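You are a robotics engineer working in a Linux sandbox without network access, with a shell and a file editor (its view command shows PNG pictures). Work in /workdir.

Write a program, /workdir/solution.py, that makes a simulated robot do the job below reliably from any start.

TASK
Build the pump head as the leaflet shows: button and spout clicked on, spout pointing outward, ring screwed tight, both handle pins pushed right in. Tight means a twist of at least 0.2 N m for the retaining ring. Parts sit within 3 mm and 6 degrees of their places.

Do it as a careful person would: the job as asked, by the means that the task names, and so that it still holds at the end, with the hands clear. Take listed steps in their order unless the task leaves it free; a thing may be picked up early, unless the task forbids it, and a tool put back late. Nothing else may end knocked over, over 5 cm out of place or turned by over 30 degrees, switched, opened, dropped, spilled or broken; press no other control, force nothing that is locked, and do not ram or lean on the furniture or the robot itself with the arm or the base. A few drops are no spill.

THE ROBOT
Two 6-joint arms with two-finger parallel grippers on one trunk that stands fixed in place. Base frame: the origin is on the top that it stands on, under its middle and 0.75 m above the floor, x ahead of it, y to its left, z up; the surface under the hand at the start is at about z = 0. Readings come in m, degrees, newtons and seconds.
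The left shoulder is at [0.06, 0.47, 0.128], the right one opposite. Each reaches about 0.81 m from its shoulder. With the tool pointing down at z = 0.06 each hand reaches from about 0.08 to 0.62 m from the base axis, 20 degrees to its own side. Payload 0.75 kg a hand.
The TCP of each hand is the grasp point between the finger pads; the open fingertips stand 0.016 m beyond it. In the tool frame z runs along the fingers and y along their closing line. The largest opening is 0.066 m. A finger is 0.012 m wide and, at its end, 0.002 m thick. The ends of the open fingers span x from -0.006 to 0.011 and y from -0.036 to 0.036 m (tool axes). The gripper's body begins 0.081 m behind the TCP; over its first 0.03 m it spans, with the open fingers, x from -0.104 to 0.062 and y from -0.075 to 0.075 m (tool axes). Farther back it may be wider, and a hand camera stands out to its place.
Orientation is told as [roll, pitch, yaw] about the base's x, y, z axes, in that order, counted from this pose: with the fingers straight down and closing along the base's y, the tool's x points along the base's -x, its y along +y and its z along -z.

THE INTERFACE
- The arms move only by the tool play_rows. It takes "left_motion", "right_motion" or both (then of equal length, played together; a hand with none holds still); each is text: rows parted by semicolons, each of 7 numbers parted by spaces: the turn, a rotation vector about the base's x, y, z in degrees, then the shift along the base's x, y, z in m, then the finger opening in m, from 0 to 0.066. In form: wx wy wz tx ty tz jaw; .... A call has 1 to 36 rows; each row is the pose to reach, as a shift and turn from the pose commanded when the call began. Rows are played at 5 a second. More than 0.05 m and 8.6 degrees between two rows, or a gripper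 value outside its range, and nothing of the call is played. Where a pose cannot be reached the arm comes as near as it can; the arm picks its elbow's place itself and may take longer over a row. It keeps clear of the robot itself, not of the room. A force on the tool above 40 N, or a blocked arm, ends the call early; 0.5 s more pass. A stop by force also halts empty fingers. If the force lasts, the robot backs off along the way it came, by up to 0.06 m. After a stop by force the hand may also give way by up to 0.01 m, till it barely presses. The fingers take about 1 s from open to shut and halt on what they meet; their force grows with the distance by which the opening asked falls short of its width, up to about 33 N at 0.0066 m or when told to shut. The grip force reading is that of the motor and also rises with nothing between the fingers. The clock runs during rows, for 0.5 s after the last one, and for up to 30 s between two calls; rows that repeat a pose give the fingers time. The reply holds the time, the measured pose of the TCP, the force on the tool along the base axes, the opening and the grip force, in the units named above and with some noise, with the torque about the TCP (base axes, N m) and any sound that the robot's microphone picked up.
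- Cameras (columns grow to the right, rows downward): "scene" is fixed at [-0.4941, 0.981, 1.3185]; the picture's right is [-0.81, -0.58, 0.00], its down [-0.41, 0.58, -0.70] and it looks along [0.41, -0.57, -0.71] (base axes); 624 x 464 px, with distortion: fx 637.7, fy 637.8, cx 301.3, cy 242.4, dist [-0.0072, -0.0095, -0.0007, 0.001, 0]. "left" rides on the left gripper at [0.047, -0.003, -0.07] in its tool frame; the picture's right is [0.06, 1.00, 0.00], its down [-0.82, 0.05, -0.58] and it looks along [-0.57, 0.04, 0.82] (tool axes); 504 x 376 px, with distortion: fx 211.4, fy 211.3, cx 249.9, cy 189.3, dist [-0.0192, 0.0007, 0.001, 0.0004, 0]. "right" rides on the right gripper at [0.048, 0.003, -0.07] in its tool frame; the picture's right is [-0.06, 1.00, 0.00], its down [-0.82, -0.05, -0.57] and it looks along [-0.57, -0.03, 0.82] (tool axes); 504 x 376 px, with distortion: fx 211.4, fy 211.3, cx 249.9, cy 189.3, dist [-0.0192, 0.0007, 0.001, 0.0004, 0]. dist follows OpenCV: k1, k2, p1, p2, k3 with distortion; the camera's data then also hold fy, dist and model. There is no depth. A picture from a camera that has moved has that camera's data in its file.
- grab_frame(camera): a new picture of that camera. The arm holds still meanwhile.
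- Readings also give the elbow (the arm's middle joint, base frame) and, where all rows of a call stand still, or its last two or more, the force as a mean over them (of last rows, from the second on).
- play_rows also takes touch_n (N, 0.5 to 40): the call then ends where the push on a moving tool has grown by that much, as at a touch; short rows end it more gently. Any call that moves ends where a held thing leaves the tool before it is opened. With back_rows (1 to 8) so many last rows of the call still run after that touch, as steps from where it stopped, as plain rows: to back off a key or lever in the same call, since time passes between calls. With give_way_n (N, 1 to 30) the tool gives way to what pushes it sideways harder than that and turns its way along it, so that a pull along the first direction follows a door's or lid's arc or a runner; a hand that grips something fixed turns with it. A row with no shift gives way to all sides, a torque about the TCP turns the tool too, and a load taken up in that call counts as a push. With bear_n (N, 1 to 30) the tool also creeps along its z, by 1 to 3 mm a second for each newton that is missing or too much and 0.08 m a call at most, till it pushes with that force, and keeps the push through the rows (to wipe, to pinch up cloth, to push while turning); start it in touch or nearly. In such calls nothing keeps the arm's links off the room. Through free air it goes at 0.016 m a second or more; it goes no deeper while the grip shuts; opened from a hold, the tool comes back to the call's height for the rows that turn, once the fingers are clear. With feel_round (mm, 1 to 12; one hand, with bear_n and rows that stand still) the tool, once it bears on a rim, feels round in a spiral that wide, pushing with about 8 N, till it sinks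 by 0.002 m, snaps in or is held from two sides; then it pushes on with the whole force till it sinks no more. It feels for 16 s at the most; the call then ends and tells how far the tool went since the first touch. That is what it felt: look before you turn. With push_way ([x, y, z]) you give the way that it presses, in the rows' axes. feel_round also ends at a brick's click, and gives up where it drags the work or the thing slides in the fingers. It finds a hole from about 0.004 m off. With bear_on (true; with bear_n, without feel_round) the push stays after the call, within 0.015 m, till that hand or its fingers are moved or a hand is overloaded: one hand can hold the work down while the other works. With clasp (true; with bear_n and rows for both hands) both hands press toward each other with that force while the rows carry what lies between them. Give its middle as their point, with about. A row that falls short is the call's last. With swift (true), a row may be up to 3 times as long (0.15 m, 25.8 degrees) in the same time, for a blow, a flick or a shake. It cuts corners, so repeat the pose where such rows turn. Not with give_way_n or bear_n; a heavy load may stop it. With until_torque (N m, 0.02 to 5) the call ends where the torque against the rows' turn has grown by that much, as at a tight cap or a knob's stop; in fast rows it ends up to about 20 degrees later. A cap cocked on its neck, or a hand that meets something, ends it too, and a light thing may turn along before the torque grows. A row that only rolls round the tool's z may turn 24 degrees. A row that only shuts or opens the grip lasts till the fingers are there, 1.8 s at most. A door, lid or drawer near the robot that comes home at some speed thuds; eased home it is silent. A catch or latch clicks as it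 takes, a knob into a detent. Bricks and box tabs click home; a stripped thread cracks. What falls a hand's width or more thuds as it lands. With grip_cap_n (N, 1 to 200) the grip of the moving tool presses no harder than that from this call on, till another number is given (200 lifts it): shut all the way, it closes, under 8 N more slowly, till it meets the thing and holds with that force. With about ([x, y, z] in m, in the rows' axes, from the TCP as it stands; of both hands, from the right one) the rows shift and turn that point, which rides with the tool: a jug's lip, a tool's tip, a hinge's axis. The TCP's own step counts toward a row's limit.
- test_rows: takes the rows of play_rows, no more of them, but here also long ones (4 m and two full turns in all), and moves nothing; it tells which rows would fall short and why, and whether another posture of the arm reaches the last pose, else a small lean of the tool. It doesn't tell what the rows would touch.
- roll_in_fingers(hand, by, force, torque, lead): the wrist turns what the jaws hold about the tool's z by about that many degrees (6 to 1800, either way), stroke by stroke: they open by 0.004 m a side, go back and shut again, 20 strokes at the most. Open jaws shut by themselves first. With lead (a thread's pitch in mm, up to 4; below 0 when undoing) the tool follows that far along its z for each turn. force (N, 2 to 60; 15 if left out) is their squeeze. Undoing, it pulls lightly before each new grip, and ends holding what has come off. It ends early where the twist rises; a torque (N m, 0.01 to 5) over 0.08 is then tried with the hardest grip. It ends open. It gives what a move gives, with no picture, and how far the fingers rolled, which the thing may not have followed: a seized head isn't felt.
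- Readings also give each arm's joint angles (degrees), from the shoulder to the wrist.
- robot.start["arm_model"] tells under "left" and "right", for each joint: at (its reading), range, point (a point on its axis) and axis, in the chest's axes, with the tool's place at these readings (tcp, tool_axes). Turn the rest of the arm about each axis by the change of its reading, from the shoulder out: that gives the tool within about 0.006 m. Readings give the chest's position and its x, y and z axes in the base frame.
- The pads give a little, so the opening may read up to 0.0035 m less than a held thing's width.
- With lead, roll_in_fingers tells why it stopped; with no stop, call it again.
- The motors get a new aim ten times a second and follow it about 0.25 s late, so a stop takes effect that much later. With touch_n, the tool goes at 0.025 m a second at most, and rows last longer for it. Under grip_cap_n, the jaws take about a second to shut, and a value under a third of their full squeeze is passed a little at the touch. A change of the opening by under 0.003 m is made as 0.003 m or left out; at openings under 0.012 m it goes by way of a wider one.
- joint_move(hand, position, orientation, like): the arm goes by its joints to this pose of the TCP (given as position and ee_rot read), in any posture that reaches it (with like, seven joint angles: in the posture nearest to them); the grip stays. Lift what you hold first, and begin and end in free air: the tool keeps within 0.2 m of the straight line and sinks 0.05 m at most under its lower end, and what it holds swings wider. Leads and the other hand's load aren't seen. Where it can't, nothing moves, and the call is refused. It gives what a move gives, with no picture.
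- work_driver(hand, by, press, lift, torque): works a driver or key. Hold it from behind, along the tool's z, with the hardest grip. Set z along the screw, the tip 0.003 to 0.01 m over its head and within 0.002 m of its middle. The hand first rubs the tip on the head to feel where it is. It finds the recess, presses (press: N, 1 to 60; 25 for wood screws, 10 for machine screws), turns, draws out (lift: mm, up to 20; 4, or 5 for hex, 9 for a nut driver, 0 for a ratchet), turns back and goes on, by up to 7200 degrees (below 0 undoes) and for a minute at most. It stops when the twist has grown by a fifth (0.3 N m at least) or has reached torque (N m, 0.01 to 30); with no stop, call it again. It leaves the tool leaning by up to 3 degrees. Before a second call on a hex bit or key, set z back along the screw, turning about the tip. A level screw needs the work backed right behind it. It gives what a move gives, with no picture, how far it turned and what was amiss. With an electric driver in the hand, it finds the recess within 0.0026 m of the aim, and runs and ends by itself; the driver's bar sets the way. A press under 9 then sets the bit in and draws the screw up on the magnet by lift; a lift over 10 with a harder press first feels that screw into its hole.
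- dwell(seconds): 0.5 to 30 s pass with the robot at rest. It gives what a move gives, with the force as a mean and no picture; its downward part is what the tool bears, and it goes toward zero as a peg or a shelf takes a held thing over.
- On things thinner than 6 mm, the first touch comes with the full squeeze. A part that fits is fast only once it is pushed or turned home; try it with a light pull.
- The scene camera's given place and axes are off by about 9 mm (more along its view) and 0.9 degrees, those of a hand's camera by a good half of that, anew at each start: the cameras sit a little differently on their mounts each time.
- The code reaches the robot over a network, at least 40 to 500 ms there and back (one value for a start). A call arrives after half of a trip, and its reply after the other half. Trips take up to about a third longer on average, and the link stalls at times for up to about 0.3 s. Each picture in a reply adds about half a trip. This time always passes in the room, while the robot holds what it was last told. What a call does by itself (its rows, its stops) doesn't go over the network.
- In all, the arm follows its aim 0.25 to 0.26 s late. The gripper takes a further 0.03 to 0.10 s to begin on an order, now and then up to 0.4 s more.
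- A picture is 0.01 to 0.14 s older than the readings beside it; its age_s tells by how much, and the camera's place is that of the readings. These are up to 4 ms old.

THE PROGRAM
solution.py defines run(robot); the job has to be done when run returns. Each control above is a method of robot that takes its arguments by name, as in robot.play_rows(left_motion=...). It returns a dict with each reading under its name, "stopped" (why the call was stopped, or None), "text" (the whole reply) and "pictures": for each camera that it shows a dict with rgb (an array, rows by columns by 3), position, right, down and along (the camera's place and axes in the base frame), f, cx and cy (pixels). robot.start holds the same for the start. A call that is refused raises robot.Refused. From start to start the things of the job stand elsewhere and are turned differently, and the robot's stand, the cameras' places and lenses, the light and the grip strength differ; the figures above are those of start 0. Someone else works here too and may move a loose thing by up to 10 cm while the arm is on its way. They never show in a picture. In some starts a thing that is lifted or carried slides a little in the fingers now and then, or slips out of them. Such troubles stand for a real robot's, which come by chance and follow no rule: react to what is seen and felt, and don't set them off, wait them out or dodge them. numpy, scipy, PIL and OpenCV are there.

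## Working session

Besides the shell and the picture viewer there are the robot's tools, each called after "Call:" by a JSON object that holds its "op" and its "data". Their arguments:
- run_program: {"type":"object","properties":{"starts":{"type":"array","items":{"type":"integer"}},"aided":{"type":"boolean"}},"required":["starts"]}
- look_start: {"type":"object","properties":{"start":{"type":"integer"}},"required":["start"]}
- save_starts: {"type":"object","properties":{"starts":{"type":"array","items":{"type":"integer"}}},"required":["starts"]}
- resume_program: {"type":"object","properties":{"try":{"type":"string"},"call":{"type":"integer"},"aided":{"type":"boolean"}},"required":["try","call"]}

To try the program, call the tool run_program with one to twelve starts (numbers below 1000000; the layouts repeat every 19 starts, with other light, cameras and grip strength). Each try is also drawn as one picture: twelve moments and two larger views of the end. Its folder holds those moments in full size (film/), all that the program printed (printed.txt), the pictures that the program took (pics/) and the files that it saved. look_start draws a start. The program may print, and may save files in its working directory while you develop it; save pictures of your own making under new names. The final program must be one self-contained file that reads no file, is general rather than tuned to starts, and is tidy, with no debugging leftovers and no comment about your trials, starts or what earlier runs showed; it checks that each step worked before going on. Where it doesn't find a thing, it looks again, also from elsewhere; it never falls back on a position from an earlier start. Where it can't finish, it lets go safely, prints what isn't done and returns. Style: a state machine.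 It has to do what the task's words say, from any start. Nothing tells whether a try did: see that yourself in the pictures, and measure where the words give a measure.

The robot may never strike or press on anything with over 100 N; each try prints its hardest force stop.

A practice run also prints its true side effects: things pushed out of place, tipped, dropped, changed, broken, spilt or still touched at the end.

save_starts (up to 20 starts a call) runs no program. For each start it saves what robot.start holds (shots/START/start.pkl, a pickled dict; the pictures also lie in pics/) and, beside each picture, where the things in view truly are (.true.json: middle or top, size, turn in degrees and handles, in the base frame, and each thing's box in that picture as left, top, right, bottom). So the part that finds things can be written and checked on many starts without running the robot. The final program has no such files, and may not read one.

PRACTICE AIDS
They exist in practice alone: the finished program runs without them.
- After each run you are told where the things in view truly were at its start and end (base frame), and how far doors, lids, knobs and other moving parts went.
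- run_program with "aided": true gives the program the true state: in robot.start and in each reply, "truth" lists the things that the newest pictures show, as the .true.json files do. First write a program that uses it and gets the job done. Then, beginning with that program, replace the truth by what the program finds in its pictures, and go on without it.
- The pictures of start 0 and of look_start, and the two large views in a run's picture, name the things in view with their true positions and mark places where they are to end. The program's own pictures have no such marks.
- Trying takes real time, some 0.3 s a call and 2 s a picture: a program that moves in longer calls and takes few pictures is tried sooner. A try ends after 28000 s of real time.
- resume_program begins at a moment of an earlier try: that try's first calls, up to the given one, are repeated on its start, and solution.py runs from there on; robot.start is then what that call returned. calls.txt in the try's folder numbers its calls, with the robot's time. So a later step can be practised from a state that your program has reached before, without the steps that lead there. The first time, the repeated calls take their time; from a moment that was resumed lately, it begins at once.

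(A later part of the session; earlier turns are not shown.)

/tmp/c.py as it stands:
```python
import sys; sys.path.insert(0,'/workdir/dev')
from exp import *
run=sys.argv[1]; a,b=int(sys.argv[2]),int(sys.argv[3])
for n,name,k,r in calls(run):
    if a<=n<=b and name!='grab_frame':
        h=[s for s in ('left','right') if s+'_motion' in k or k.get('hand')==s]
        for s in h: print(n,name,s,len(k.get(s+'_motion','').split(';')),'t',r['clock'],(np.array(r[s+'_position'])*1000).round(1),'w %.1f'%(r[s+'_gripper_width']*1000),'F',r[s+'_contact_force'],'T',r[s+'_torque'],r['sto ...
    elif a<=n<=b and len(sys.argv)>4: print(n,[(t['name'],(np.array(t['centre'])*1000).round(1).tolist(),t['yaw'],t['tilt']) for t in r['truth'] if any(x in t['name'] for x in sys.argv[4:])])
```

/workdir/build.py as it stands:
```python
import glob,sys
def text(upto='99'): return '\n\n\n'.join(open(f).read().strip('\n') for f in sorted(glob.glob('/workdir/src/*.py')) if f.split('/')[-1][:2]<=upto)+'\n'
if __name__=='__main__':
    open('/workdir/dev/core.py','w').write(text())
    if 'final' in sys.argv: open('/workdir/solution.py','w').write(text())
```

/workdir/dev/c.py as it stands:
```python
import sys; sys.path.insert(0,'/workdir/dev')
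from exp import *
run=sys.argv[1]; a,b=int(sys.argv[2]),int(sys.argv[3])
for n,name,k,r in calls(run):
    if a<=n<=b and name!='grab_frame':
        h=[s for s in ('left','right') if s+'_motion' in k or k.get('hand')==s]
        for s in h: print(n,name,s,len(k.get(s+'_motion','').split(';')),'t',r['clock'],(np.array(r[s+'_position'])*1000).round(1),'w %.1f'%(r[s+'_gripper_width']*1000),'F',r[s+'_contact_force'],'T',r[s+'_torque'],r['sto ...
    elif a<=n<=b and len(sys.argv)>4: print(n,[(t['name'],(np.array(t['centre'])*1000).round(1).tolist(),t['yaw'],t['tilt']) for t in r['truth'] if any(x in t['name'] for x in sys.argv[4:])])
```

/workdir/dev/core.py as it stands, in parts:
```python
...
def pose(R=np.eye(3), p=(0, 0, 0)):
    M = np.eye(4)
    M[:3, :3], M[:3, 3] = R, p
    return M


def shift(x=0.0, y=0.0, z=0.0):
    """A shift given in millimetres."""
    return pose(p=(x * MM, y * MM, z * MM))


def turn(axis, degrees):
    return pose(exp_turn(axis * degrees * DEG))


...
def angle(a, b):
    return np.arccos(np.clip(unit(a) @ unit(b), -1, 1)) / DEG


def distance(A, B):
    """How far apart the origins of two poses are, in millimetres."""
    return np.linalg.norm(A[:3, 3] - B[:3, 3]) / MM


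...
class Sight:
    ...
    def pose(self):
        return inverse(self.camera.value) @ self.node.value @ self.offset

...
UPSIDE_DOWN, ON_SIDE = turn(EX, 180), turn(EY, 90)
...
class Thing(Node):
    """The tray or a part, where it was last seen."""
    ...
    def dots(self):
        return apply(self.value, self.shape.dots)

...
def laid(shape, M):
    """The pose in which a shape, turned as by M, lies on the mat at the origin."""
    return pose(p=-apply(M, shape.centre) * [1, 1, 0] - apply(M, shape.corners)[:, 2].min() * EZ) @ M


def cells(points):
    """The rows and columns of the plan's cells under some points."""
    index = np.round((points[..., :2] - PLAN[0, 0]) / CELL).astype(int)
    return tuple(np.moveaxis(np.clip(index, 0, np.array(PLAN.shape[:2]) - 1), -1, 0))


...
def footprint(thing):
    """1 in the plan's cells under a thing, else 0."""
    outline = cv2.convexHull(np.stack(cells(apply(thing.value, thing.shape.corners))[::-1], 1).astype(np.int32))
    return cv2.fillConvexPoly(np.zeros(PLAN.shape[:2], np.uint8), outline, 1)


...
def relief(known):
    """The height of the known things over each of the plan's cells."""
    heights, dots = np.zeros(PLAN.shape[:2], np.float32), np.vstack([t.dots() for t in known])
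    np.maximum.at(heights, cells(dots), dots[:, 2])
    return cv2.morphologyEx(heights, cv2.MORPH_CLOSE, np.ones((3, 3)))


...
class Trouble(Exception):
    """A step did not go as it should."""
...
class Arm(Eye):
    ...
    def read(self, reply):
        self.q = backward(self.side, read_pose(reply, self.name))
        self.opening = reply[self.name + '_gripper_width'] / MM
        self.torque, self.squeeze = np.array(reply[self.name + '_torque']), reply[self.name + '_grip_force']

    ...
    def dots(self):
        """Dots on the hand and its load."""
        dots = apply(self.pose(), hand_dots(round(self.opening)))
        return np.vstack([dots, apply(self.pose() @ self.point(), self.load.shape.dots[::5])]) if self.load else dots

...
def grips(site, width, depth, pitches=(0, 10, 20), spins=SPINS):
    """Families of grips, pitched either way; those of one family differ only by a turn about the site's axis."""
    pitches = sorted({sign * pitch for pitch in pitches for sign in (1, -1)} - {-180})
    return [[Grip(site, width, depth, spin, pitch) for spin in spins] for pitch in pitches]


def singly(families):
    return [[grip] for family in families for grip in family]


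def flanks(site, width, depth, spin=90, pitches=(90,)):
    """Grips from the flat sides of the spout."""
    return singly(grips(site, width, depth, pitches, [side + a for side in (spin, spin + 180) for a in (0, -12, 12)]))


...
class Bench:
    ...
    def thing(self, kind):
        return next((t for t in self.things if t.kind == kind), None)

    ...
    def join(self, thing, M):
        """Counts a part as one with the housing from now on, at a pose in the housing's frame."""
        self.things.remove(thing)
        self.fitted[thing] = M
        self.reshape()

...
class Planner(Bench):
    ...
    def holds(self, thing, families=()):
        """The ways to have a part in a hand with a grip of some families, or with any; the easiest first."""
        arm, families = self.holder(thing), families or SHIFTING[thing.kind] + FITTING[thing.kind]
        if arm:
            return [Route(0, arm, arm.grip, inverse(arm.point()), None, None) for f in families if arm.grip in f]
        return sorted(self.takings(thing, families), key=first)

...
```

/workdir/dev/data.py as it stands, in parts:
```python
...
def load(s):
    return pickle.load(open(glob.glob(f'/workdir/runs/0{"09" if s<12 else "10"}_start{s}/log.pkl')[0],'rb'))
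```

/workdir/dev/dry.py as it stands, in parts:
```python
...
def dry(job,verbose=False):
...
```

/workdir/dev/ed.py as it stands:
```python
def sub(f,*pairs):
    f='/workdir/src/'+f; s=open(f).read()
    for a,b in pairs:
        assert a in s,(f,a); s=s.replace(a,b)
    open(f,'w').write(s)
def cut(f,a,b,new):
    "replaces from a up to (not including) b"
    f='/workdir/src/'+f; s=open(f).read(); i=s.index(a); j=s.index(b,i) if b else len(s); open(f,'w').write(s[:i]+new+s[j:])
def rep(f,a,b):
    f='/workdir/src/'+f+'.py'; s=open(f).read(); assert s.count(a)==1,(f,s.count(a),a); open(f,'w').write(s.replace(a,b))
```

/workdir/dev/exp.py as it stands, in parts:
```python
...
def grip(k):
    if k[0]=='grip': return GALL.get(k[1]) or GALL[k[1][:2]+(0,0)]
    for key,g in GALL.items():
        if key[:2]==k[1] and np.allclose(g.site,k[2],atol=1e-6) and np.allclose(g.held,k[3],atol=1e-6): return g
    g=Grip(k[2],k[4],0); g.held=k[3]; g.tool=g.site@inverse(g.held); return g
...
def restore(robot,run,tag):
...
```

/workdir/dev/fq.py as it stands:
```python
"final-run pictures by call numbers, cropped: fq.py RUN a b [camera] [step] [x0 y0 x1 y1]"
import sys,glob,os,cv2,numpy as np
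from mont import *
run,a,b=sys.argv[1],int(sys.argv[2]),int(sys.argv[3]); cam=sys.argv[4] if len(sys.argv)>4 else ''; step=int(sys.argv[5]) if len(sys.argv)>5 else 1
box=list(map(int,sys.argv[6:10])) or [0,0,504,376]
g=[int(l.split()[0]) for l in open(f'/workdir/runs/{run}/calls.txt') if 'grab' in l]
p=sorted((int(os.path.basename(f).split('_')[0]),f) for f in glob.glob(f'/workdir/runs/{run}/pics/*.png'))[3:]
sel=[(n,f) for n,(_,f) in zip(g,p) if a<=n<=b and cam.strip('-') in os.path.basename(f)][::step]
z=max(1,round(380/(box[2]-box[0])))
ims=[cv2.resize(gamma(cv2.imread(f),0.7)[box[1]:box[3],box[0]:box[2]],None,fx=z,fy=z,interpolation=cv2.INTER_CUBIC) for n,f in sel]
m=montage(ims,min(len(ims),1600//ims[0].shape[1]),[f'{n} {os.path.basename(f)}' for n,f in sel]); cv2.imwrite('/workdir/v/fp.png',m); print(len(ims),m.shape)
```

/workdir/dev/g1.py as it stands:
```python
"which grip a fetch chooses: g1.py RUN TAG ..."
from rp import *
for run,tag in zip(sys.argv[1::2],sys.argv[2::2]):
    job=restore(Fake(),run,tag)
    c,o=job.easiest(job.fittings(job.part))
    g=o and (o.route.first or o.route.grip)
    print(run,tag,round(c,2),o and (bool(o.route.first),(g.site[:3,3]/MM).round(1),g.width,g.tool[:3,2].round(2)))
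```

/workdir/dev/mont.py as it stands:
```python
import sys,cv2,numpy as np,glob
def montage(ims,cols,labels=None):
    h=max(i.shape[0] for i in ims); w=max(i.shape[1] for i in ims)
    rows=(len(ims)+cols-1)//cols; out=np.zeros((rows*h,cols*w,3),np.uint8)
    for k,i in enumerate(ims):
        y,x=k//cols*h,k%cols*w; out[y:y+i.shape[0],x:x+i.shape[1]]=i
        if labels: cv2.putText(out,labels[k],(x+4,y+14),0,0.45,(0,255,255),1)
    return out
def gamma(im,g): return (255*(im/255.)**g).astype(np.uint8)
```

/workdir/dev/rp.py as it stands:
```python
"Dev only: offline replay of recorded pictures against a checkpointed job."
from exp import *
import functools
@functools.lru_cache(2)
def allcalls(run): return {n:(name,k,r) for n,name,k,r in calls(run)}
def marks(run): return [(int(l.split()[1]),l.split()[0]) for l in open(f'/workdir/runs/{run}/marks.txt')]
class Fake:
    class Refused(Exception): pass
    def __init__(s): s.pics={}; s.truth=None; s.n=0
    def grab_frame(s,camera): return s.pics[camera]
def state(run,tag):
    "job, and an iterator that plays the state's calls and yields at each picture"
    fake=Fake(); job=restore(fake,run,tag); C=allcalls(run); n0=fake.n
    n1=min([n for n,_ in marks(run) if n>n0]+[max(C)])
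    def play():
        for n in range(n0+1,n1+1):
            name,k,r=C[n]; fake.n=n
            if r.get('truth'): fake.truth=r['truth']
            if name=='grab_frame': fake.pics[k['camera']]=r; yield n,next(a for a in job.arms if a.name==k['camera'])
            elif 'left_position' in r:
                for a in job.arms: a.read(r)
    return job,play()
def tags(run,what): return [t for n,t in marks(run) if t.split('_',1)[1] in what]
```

```bash
cd /workdir/dev; export OMP_NUM_THREADS=1 OPENBLAS_NUM_THREADS=1 PYTHONPATH=.:$PYTHONPATH; cat > cov.py <<'E'
"share of fallen poses for which some grip exists: cov.py RUN TAG [kinds]"
from rp import *
job=restore(Fake(),*sys.argv[1:3]); rng=np.random.default_rng(0)
job.things=[t for t in job.things if t.kind in('housing','tray')]
for a in job.arms: a.load=None
for kind in sys.argv[3:] or ['valve','spring','bellows','button','ring','spout','handle','pin']:
    t=Thing(kind,handled=True); t.lost=False; job.things.append(t); job.part=t
    for rest in RESTS[kind]:
        bad=[];n=0
        while n<120:
            p=np.r_[rng.uniform(0.03,0.47),rng.uniform(-0.42,0.42),0]
            t.value=pose(p=p)@laid(t.shape,turn(EZ,rng.uniform(0,360))@rest)
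            if not job.ground[cells(t.dots())].all() or distance(t.value,job.pump.value)<135: continue
            under=footprint(job.thing('tray'))[cells(t.dots())]
            if under.any() and not under.all(): continue
            if under.all():
                t.value=shift(z=8)@t.value
                if (relief([job.thing('tray')])[cells(t.dots())]>0.009).any(): continue
            n+=1
            if not job.holds(t): bad.append((*(p[:2]/MM).round().astype(int).tolist(),*(['T']*int(under.all()))))
        print(kind,'tilt %.0f'%angle(rest[:3,2],EZ),len(bad),'/',n,sorted(bad)[::max(1,len(bad)//8)])
    job.things.remove(t)
E
time python3 cov.py 053_start150 48_arrange
```

```text
valve tilt 0 0 / 120 []
valve tilt 180 38 / 120 [(30, 111), (37, -108), (63, 43), (68, -43), (84, -356), (97, -253), (110, -66), (111, -171), (150, 368), (215, 410)]
valve tilt 73 3 / 120 [(31, 328), (48, 44), (49, 69)]
valve tilt 99 4 / 120 [(32, -76), (57, 49), (66, 73), (70, -8)]
spring tilt 0 0 / 120 []
spring tilt 90 7 / 120 [(34, 163), (36, 266), (37, -65), (39, 181), (43, 324), (59, 99), (85, 35)]
bellows tilt 0 0 / 120 []
bellows tilt 90 1 / 120 [(41, 75)]
bellows tilt 156 2 / 120 [(58, 127), (62, 305)]
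button tilt 0 0 / 120 []
button tilt 180 1 / 120 [(62, 62)]
ring tilt 0 0 / 120 []
ring tilt 180 1 / 120 [(67, 71)]
spout tilt 0 20 / 120 [(33, 151), (41, -153), (44, -178), (57, 278), (62, -165), (64, -151), (67, -280), (80, 177), (106, -48), (122, 254)]
spout tilt 90 24 / 120 [(30, 104), (47, 57), (53, -281), (68, -112), (74, -59), (78, 184), (87, 165), (97, -72)]
spout tilt 90 15 / 120 [(32, 157), (48, -203), (53, 126), (61, -41), (61, 55), (62, -91), (62, 274), (66, 32), (71, -257), (85, -50), (86, 346), (96, -47), (99, -72), (111, -44), (162, -400)]
spout tilt 174 17 / 120 [(31, 190), (47, -335), (55, 283), (70, 204), (73, 201), (81, -16), (104, -11), (132, -118), (186, -396)]
handle tilt 0 3 / 120 [(33, -197), (52, 281), (70, 62)]
pin tilt 90 8 / 120 [(36, -342), (38, 115), (39, -319), (44, 58), (63, -49), (65, 21), (66, 90), (84, 350)]
pin tilt 80 8 / 120 [(32, 190), (39, 196), (40, 57), (42, -214), (44, -349), (49, 284), (56, -331), (58, -353)]
pin tilt 180 31 / 120 [(39, 288), (53, -108), (59, 69), (64, 210), (71, 107), (93, 206), (100, -17), (116, -53), (129, -38), (179, 372), (462, -34)]
real	1m4.020s
user	1m3.919s
sys	0m0.043s
```

```bash
cd /workdir/runs; grep -A24 -m1 "fetch \['spout'\]" 053_start154/log.txt | cut -c1-175; echo; grep -A75 -m1 "insert \['handle'\]" 053_start156/log.txt | grep -v "fit housing" | cut -c1-185 | head -48
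```

```text
== 449 t None fetch ['spout']
    fit spout sc [0.54] paint 0.85 at [314. 368.   5.] yaw -4 true (316 365 7 y-5 t90)
    fit spout sc [0.52 0.33] paint 0.80 at [314. 369.   5.] yaw -4 true (316 365 7 y-5 t90)
    take !! the fingers closed to 13.3 mm on the spout left spout w 13.3 z [-0.04 -0.03 -1.  ] held 
fetch: the fingers closed to 13.3 mm on the spout
== 460 t 840.4 recover ['spout']
== 465 t 846.9 arrange ['spout']
== 465 t 846.9 fetch ['spout']
    fit spout sc [0.59] paint 0.76 at [313. 370.   9.] yaw -5 true (316 364 7 y-5 t90)
    fit spout sc [0.41 0.59] paint 0.77 at [313. 370.   8.] yaw -5 true (316 364 7 y-5 t90)
    take left spout w 9.9 z [ 0.07  0.05 -1.  ] held [ 2.5 -0.   0.5 -0.1 -6.3 -0.1]
== 476 t None fetch ['spout']
fetch: the spout is not where it was
== 477 t 871.2 recover ['spout']
== 482 t 877.5 search ['spout']
    fit housing sc [0.78] paint 0.91 at [277.  38.  39.] yaw -66 true (276 33 27 y23 t0)
    locate spout lost False sc 0.45 at [347. 356.  10.] z [-0.69  0.72  0.03] true (350 349 11 y42 t90)
== 493 t None arrange ['spout']
    fit housing sc [0.33] paint 0.78 at [277.  38.  38.] yaw -66 true (276 33 27 y23 t0)
    fit housing sc [0.31 0.33] paint 0.82 at [277.  38.  38.] yaw -66 true (276 33 27 y23 t0)
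    take left housing w 60.0 z [-0.02  0.01 -1.  ] held [0.3 0.  0.6 0.  0.1 0.1]
    fit housing sc [0.36] paint 0.75 at [269.  -0.  38.] yaw -179 true (267 -6 27 y-90 t0)
== 511 t None fetch ['spout']
    fit spout sc [0.46] paint 0.75 at [347. 355.   8.] yaw -135 true (350 349 11 y42 t90)
    fit spout sc [0.44 0.46] paint 0.74 at [347. 355.   9.] yaw -135 true (350 349 11 y42 t90)

== 558 t None insert ['handle']
insert: the handle is not where it was
== 560 t 1040.5 recover ['handle']
== 565 t 1047.0 search ['handle']
    locate handle lost False sc 0.53 at [231.   1.  41.] z [-0.09 -0.03  1.  ] true (225 2 40 y111 t6)
== 575 t None arrange ['handle']
== 575 t None fetch ['handle']
== 575 t None relay ['handle']
    fit handle sc [0.63] paint 0.82 at [231.   1.  40.] yaw 20 true (225 2 40 y111 t6)
    fit handle sc [0.56 0.6 ] paint 0.89 at [231.   1.  40.] yaw 20 true (225 2 40 y111 t6)
    take right handle w 11.5 z [ 0.03  0.18 -0.98] held [ 0.9  0.   0.2 -0.  -0.   0.3]
    fit handle sc [0.58] paint 0.88 at [ 270. -149.    8.] yaw 90 true (265 -148 8 y-180 t0)
== 596 t None arrange ['handle']
== 596 t None fetch ['handle']
    fit handle sc [0.5] paint 0.83 at [ 270. -150.    6.] yaw 90 true (265 -148 8 y-180 t0)
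    fit handle sc [0.53 0.41] paint 0.88 at [ 270. -149.    6.] yaw 90 true (265 -148 8 y-180 t0)
    take right handle w 11.5 z [-0.14 -0.03 -0.99] held [ 0.1  0.1 -0.3  0.  -0.  -0.1]
== 605 t None fetch ['handle']
== 605 t None insert ['handle']
insert: the handle is not where it was
== 606 t 1131.1 recover ['handle']
== 621 t None search ['handle']
    locate handle lost False sc 0.51 at [ 264. -173.    8.] z [ 0. -0.  1.] true (259 -171 8 y-177 t0)
== 634 t None arrange ['handle']
== 634 t None fetch ['handle']
    fit handle sc [0.51] paint 0.80 at [ 265. -173.    6.] yaw 92 true (259 -171 8 y-177 t0)
    fit handle sc [0.44 0.48] paint 0.85 at [ 264. -173.    6.] yaw 92 true (259 -171 8 y-177 t0)
    take right handle w 11.5 z [-0.11 -0.04 -0.99] held [ 0.5  0.  -0.1  0.   0.1  0. ]
== 646 t None fetch ['handle']
== 646 t None insert ['handle']
    watch 656 [ 0.6 -1.1 58.9  3.4  0.2 -0.1] sc [0.41 0.4  0.35 0.61 0.72 0.92] true (215 -2 94 y110 t3) | (250 11 27 y110 t0)
    watch 659 [ 0.5 -1.  23.8 -0.1  0.2  0. ] sc [0.42 0.34 0.44 0.51 0.83 0.91] true (215 -2 59 y110 t0) | (250 11 27 y110 t0)
    watch 663 [ 0.4  0.1 18.6 -0.3 -0.1 -0.2] sc [0.42 0.33 0.46 0.48 0.86 0.  ] true (214 -1 53 y110 t1) | (250 11 27 y110 t0)
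    watch 670 [-0.7 -1.2 10.6  0.2 -0.1 -0.8] sc [0.34 0.3  0.44 0.5  0.89 0.  ] true (215 -4 45 y110 t0) | (250 9 27 y110 t0)
    watch 673 [-0.2  0.5  2.8 -0.2  0.   0.2] sc [0.37 0.3  0.41 0.51 0.9  0.  ] true (215 -3 38 y111 t0) | (250 9 27 y110 t0)
    watch 676 [ 0.2  0.6  0.7 -0.  -0.1 -0.1] sc [0.35 0.31 0.4  0.5  0.88 0.  ] true (215 -3 36 y110 t0) | (250 10 27 y110 t0)
== 679 t 1265.0 check ['handle']
    measure handle off [ 0.6 -0.   0.9  0.5  0.2  0.2] sc [0.47 0.59] paint 0.94 true (220 -1 36 y110 t0) | (251 10 27 y110 t0)
== 681 t None arrange ['pin']
    take left housing w 59.5 z [-0.02  0.01 -1.  ] held [ 0.4 -0.   0.3  0.1  0.2  0.2]
== 702 t None fetch ['pin']
    fit pin sc [0.61] paint 0.98 at [373. 173.  12.] yaw 0 true (366 246 16 y93 t91) (366 171 16 y93 t91)
    fit pin sc [0.57 0.59] paint 0.96 at [373. 170.  16.] yaw 0 true (366 246 16 y93 t91) (366 171 16 y93 t91)
    take left pin w 11.5 z [-0.    0.1  -0.99] held [-0.1 -0.   1.2  0.2 -0.8  0.8]
== 713 t None fetch ['pin']
== 713 t None insert ['pin']
insert: the pin is not where it was
== 717 t 1341.4 recover ['pin']
```

```bash
cd /workdir/dev; export OMP_NUM_THREADS=1 OPENBLAS_NUM_THREADS=1 PYTHONPATH=.:$PYTHONPATH; python3 g1.py 053_start154 449_fetch 053_start154 465_fetch; python3 c.py 053_start154 456 478 | cut -c1-220; python3 fq.py 053_start154 449 477 - 1 130 40 380 230
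```

```text
053_start154 449_fetch 4.61 (True, array([0., 0., 3.]), 9.4, array([-0., -1., -0.]))
053_start154 465_fetch 4.36 (True, array([45.,  0., 15.]), 8.6, array([-0., -1., -0.]))
457 play_rows left 6 t 835.4 [296.5 373.2  34.6] w 18.6 F [-1.0, -0.3, -0.2] T [-0.02, 0.0, -0.01]  []
458 play_rows left 7 t 837.4 [295.7 374.   20.8] w 18.6 F [-2.8, 1.1, -1.5] T [-0.03, -0.1, -0.01]  []
459 play_rows left 5 t 839.0 [295.4 373.9  19.2] w 18.6 F [-0.6, -0.7, -2.8] T [-0.01, -0.2, 0.0]  []
460 play_rows left 3 t 840.4 [295.6 374.1  19.3] w 13.3 F [-0.9, 0.6, 1.2] T [-0.06, -0.07, 0.02]  []
461 play_rows left 3 t 841.6 [295.7 374.1  19.3] w 13.3 F [1.0, -0.9, 0.7] T [-0.04, -0.07, 0.06]  []
462 play_rows left 3 t 842.9 [295.  374.3  19.5] w 21.3 F [-2.3, 0.5, -2.8] T [-0.04, -0.18, 0.02]  []
463 play_rows left 9 t 845.3 [297.5 374.6  54.7] w 21.3 F [1.0, -1.0, -0.5] T [0.09, 0.18, -0.03]  []
464 joint_move left 1 t 846.1 [297.9 374.5  54.8] w 21.3 F [3.0, -0.7, -0.1] T [0.04, 0.17, -0.01]  []
465 joint_move right 1 t 846.9 [ 288.3 -456.8  241. ] w 66.1 F [-0.3, -0.6, -2.2] T [0.05, -0.21, 0.03]  []
466 play_rows left 14 t 853.4 [321.8 375.5 104.4] w 17.1 F [-6.2, 1.2, -1.9] T [-0.02, -0.15, -0.01]  []
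467 play_rows left 14 t 857.0 [349.6 379.9  67.4] w 17.1 F [-4.2, 0.1, -2.0] T [-0.05, -0.08, 0.03]  []
469 play_rows left 6 t 859.0 [335.7 362.8  44.4] w 17.1 F [1.4, 0.2, -1.7] T [-0.14, -0.15, 0.04]  []
471 play_rows left 5 t 860.8 [337.  362.2  35. ] w 17.1 F [2.6, -0.7, 0.1] T [0.08, 0.18, 0.07]  []
472 play_rows left 7 t 862.8 [338.4 364.4  23.1] w 17.1 F [1.0, 0.2, 0.4] T [-0.07, -0.03, -0.02]  []
473 play_rows left 5 t 864.4 [338.  364.1  22.6] w 17.1 F [2.1, -0.7, -0.4] T [0.03, -0.04, -0.02]  []
474 play_rows left 3 t 865.8 [338.1 363.8  22.5] w 9.9 F [4.5, -2.7, 4.2] T [0.03, 0.23, 0.01]  []
475 play_rows left 8 t 867.9 [336.5 363.3  42.9] w 9.9 F [1.2, 0.4, -3.4] T [-0.06, -0.16, 0.01]  []
477 play_rows left 12 t 871.2 [335.7 361.1 113.2] w 0.0 F [0.1, -0.3, 0.6] T [-0.04, -0.02, 0.0] stopped in row 7 (left hand): the held thing left the tool; the commanded pose is now the measured one []
478 play_rows left 3 t 872.4 [335.8 361.  113.4] w 0.0 F [2.3, -1.2, -2.4] T [0.05, 0.2, 0.02]  []
6 (760, 1500, 3)
```

View /workdir/v/fp.png

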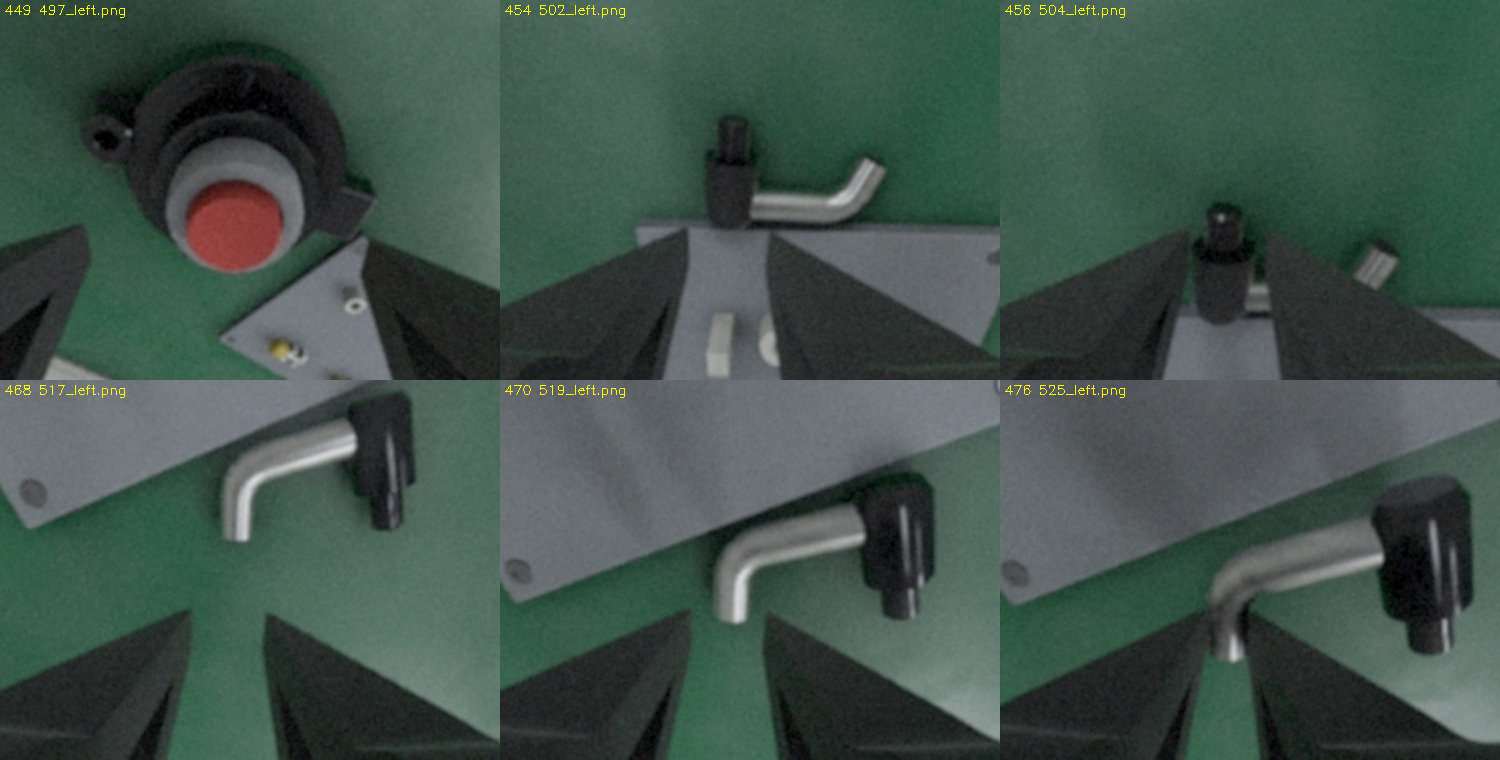

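```bash
cd /workdir/dev; export OMP_NUM_THREADS=1 OPENBLAS_NUM_THREADS=1 PYTHONPATH=.:$PYTHONPATH; cat > st6.py <<'E'
"first grips on the spout: site, width read, what followed"
from rp import *
import re,collections
out=collections.defaultdict(list)
for f in sorted(sum((glob.glob(f'/workdir/runs/{r}_*/log.txt') for r in sys.argv[1:]),[])):
    run=f.split('/')[-2]; L=open(f).read().split('\n')
    for i,l in enumerate(L):
        if re.match(r'\s+take (left|right) spout',l):
            nxt=next((k for k in range(i,len(L)) if L[k].startswith('==')),None)
            if nxt is None: continue
            p=L[nxt].split()
            try: job=restore(Fake(),run,f'{p[1]}_{p[4]}')
            except Exception as e: continue
            a=[a for a in job.arms if a.load and a.load.kind=='spout']
            if not a: continue
            a=a[0]; end=next((k for k in range(nxt+1,len(L)) if L[k].startswith('==')),len(L))
            bad=[x for x in L[nxt:end] if x and not x.startswith((' ','=='))]
            out[tuple((a.grip.site[:3,3]/MM).round().tolist())].append('%.1f%s'%(a.opening,'!'+run[:3]+'/'+run.split('start')[1] if bad else ''))
for k,v in out.items(): print(k,len(v),' '.join(v if k!=(0,0,27) else [x for x in v if '!' in x]))
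E
python3 st6.py 039 040 043 044 045 049 050 052 053 2>&1 | cut -c1-600
```

```text
(0.0, 0.0, 27.0) 88 
(45.0, 0.0, 15.0) 21 9.8 9.5 9.5 9.7 9.5 9.2 9.2 9.6 9.5 9.5 8.7!044/112 9.6 9.6 9.7 9.8 9.8 9.6 9.6 9.9 9.6 9.9!053/154
(0.0, 0.0, 5.0) 29 8.6 8.4 8.8 8.8 8.8 8.8 8.3 8.6 8.6 8.6 8.6 8.4 8.5 8.6 8.4 8.4 8.3 8.6 8.4 8.6 8.5 8.4 8.4!049/107 8.6 8.4 8.4 8.5 8.4 8.4!050/128
(0.0, 0.0, 18.0) 1 33.8
(31.0, 0.0, 27.0) 12 9.0 9.4 9.1 9.1 9.2 9.1 9.2 9.6 9.2 9.8 9.6 9.6
(0.0, 0.0, 4.0) 3 8.6 8.8 8.7
(26.0, 0.0, 27.0) 3 8.8 9.0 9.0
(0.0, 0.0, 3.0) 11 8.7!052/127 8.4 8.5 8.4 8.7 8.5 8.8 8.6 8.7 8.4 8.5
(19.0, 0.0, 27.0) 1 9.1
```

```bash
cd /workdir/dev; export OMP_NUM_THREADS=1 OPENBLAS_NUM_THREADS=1 PYTHONPATH=.:$PYTHONPATH; cat dry.py | head -50; python3 - <<'E'
from ed import rep
rep('80_bench',"housing=0.22, tray=0.27, pin=0.3, spout=0.3)","housing=0.22, tray=0.27, pin=0.3, spout=0.3, valve=0.3)")
rep('90_job',"""        if thing.lost:
            raise Trouble(f'the {thing.kind} is nowhere to be seen')""","""        if thing.lost:
            thing.mirages.clear()                            # it may be at one of those places after all
            raise Trouble(f'the {thing.kind} is nowhere to be seen')""")
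rep('55_search',"""        \"\"\"How well its outline can show; that of a spring which has fallen over is mostly gaps.\"\"\"
        return 0.65 if self.kind == 'spring' and self.handled and abs(self.value[2, 2]) < 0.7 else 1
""","""        \"\"\"How well its outline can show: a fallen spring is mostly gaps, and what is often sought must be faint.\"\"\"
        fallen = self.kind == 'spring' and self.handled and abs(self.value[2, 2]) < 0.7
        return 0.65 if fallen else 0.8 if self.searches > 3 else 1
""")
rep('75_grips',"""             + flanks(shift(z=17.5) @ ON_SIDE, 35, 4) + singly(grips(shift(z=4), 9.4, 4, (135, 160, 180), (0, 180))),""",
"""             + flanks(shift(z=17.5) @ ON_SIDE, 35, 4) + singly(grips(shift(z=4), 9.4, 4, (135, 160, 180), (0, 180)))
             + grips(shift(z=3), 9.4, 4, (125, 145)) + grips(shift(24, 0, 26.8) @ ON_SIDE, 8.6, 4, (55, 125)),""")
E
cd ..; python3 build.py; cd dev; python3 lint.py; python3 cov.py 053_start150 48_arrange spout; python3 g1.py 053_start154 449_fetch 053_start154 465_fetch 053_start159 508_fetch
```

```text
"Dev only: the whole state machine with perfect arms and perfect sight; finds dead ends of the planning."
from rp import *
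from multiprocessing import Pool
import contextlib
R={}
for d in sorted(glob.glob('/workdir/runs/0[34]*_start*')):
    run=d.split('/')[-1]
    if os.path.exists(d+'/state_48_arrange.pkl') and '038'<=run[:3]<='043': R[int(run.split('start')[1])%19]=run
S=dict(job=None)
def follow(self,path,opening=None,**k):
    for q in path:
        lw=self.leeway(self.tool(q),q)
        if lw<S['lee'][0]: S['lee']=(lw,S['state'])
    S['rows']+=len(path)
    if opening is not None: self.opening=self.asked=min(opening,OPEN)
    self.q=self.aim=np.array(path[-1])
def play(self,aims,opening=None,others=None,**k):
    if opening is not None: self.opening=self.asked=min(opening,OPEN)
    self.torque=np.array([0,0,.3]); self.squeeze=30
def settle(self,goal,tolerance,point=np.eye(4),tries=8): self.line(goal@inverse(point))
def loads(job):
    for a in job.arms:
        if a.load: a.load.value=a.pose()@a.point()
Arm.follow,Arm.play,Arm.settle=follow,play,settle
Arm.look=lambda s,c=None:None; Arm.home=lambda s,q:None
Job.refit=lambda s,*a,**k:loads(s) or True
Job.fit_load=Job.fit_offer=lambda s,*a,**k:loads(s)
def watch(s,*a,**k): loads(s); s.lookout=Node(np.eye(4))
Job.watch=watch
def measure(s,part,views):
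    part.value=min(s.pump.value@s.free_seats(part.kind),key=lambda M:distance(M,part.value))@shift(z=6*(part.kind=='pin' and not S['pinched']))
Job.measure=measure
def locate(s,t,*a,**k): t.lost=False
Job.locate=locate; core.perches=lambda *a:[]
Job.press_home=lambda *a:True
def grasp(s,arm,t,g): arm.opening=g.width-1.3
Job.grasp=grasp
_pp=Job.pinch_pins
def pp(s,f): _pp(s,f); S['pinched']=True
Job.pinch_pins=pp
def base(l):
    job=restore(None,R[l],'48_arrange')
    for a in job.arms: a.walls=walls(job.ground,a.side)
    return job
def dry(job,verbose=False):
    S.update(lee=(99,''),rows=0,pinched=False); state=job.choose; seq=[]; f=io.StringIO(); t0=time.time()
    def traced(st):
        def g():
            try: return st()
            except Trouble: raise
self attrs never set: set()
set but never read: set()
long lines: [] 2529
spout tilt 0 3 / 120 [(63, 43), (76, 108), (86, 190)]
spout tilt 90 5 / 120 [(30, 111), (41, 133), (42, 139), (64, -98), (81, 142)]
spout tilt 90 8 / 120 [(31, 328), (32, -76), (36, -304), (45, -308), (46, 204), (51, 131), (80, -16), (90, 247)]
spout tilt 174 0 / 120 []
053_start154 449_fetch 4.61 (True, array([0., 0., 3.]), 9.4, array([-0., -1., -0.]))
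053_start154 465_fetch 4.36 (True, array([45.,  0., 15.]), 8.6, array([-0., -1., -0.]))
053_start159 508_fetch inf None
```

```bash
cd /workdir/dev; export OMP_NUM_THREADS=1 OPENBLAS_NUM_THREADS=1 PYTHONPATH=.:$PYTHONPATH; sed -n 50,90p dry.py; cat > dry3.py <<'E'
"dry run from a checkpoint: dry3.py RUN TAG"
from dry import *
job=restore(None,*sys.argv[1:3]); print(dry(job,True))
E
time python3 dry3.py 053_start159 508_fetch 2>&1 | tail -30 | cut -c1-400
```

```text
            except Trouble: raise
            except Exception: import traceback; print(traceback.format_exc()[-500:]); raise
        g.__name__=st.__name__+'/'+''.join(job.steps[:1]); return g
    with contextlib.redirect_stdout(f):
        while state:
            S['state']=state.__name__+'/'+''.join(job.steps[:1])
            if state.__name__=='relay': seq.append(S['state'])
            state=job.advance(traced(state))
    msgs=collections.Counter(f.getvalue().strip().split('\n'))
    return 'lee %.0f %s rows %d %s | %s | %ds'%(*S['lee'],S['rows'],dict(collections.Counter(seq)),'; '.join('%s x%d'%kv if kv[1]>1 else kv[0] for kv in msgs.items()).replace('The pump head is built.','OK'),time.time()-t0)
def one(l): return '%d %s'%(l,dry(base(l)))
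if __name__=='__main__':
    with Pool(2) as p:
        for s in p.imap(one,list(map(int,sys.argv[1:])) or range(19)): print(s,flush=True)
lee 70 fetch/spout rows 1278 {} | OK | 5s
real	0m6.219s
user	0m6.168s
sys	0m0.044s
```

```bash
cd /workdir; cp -r src /tmp/src_054; cat solution.py; cd dev; export OMP_NUM_THREADS=1 OPENBLAS_NUM_THREADS=1 PYTHONPATH=.:$PYTHONPATH; timeout 500 python3 dry.py | cut -c1-160
```

```text
import os,sys; sys.path.insert(0,'/workdir/dev')
from runner import go,dropping,here
K=['valve','spring','bellows','button','ring','spout','handle','pin']
def run(robot):
    s=int(here())
    dropping({K[(3*s+3*i)%8]:(30,170) for i in range(3)},s)
    go(robot)
0 lee 57 insert/bellows rows 2258 {} | OK | 15s
1 lee 30 insert/pin rows 2371 {} | OK | 17s
2 lee 70 pinch/pinch rows 2115 {} | OK | 19s
3 lee 24 insert/ring rows 2140 {'relay/button': 1} | OK | 19s
4 lee 70 pinch/pinch rows 2111 {} | OK | 19s
5 lee 29 insert/bellows rows 2330 {'relay/bellows': 1} | OK | 20s
6 lee 65 pinch/pinch rows 2406 {} | OK | 15s
7 lee 73 screw/screw rows 2248 {} | OK | 12s
8 lee 54 insert/spout rows 2189 {} | OK | 15s
9 lee 15 insert/pin rows 2646 {'relay/bellows': 1, 'relay/button': 1, 'relay/pin': 1} | OK | 45s
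10 lee 30 pinch/pinch rows 2224 {} | OK | 19s
11 lee 32 pinch/pinch rows 2302 {} | OK | 20s
12 lee 31 pinch/pinch rows 2017 {} | OK | 20s
13 lee 75 fetch/bellows rows 2158 {} | OK | 12s
14 lee 31 insert/spout rows 2337 {} | OK | 18s
15 lee 64 pinch/pinch rows 2424 {} | OK | 18s
16 lee 55 insert/ring rows 2396 {} | OK | 19s
17 lee 34 pinch/pinch rows 2373 {} | OK | 22s
18 lee 31 screw/screw rows 2200 {} | OK | 19s
```

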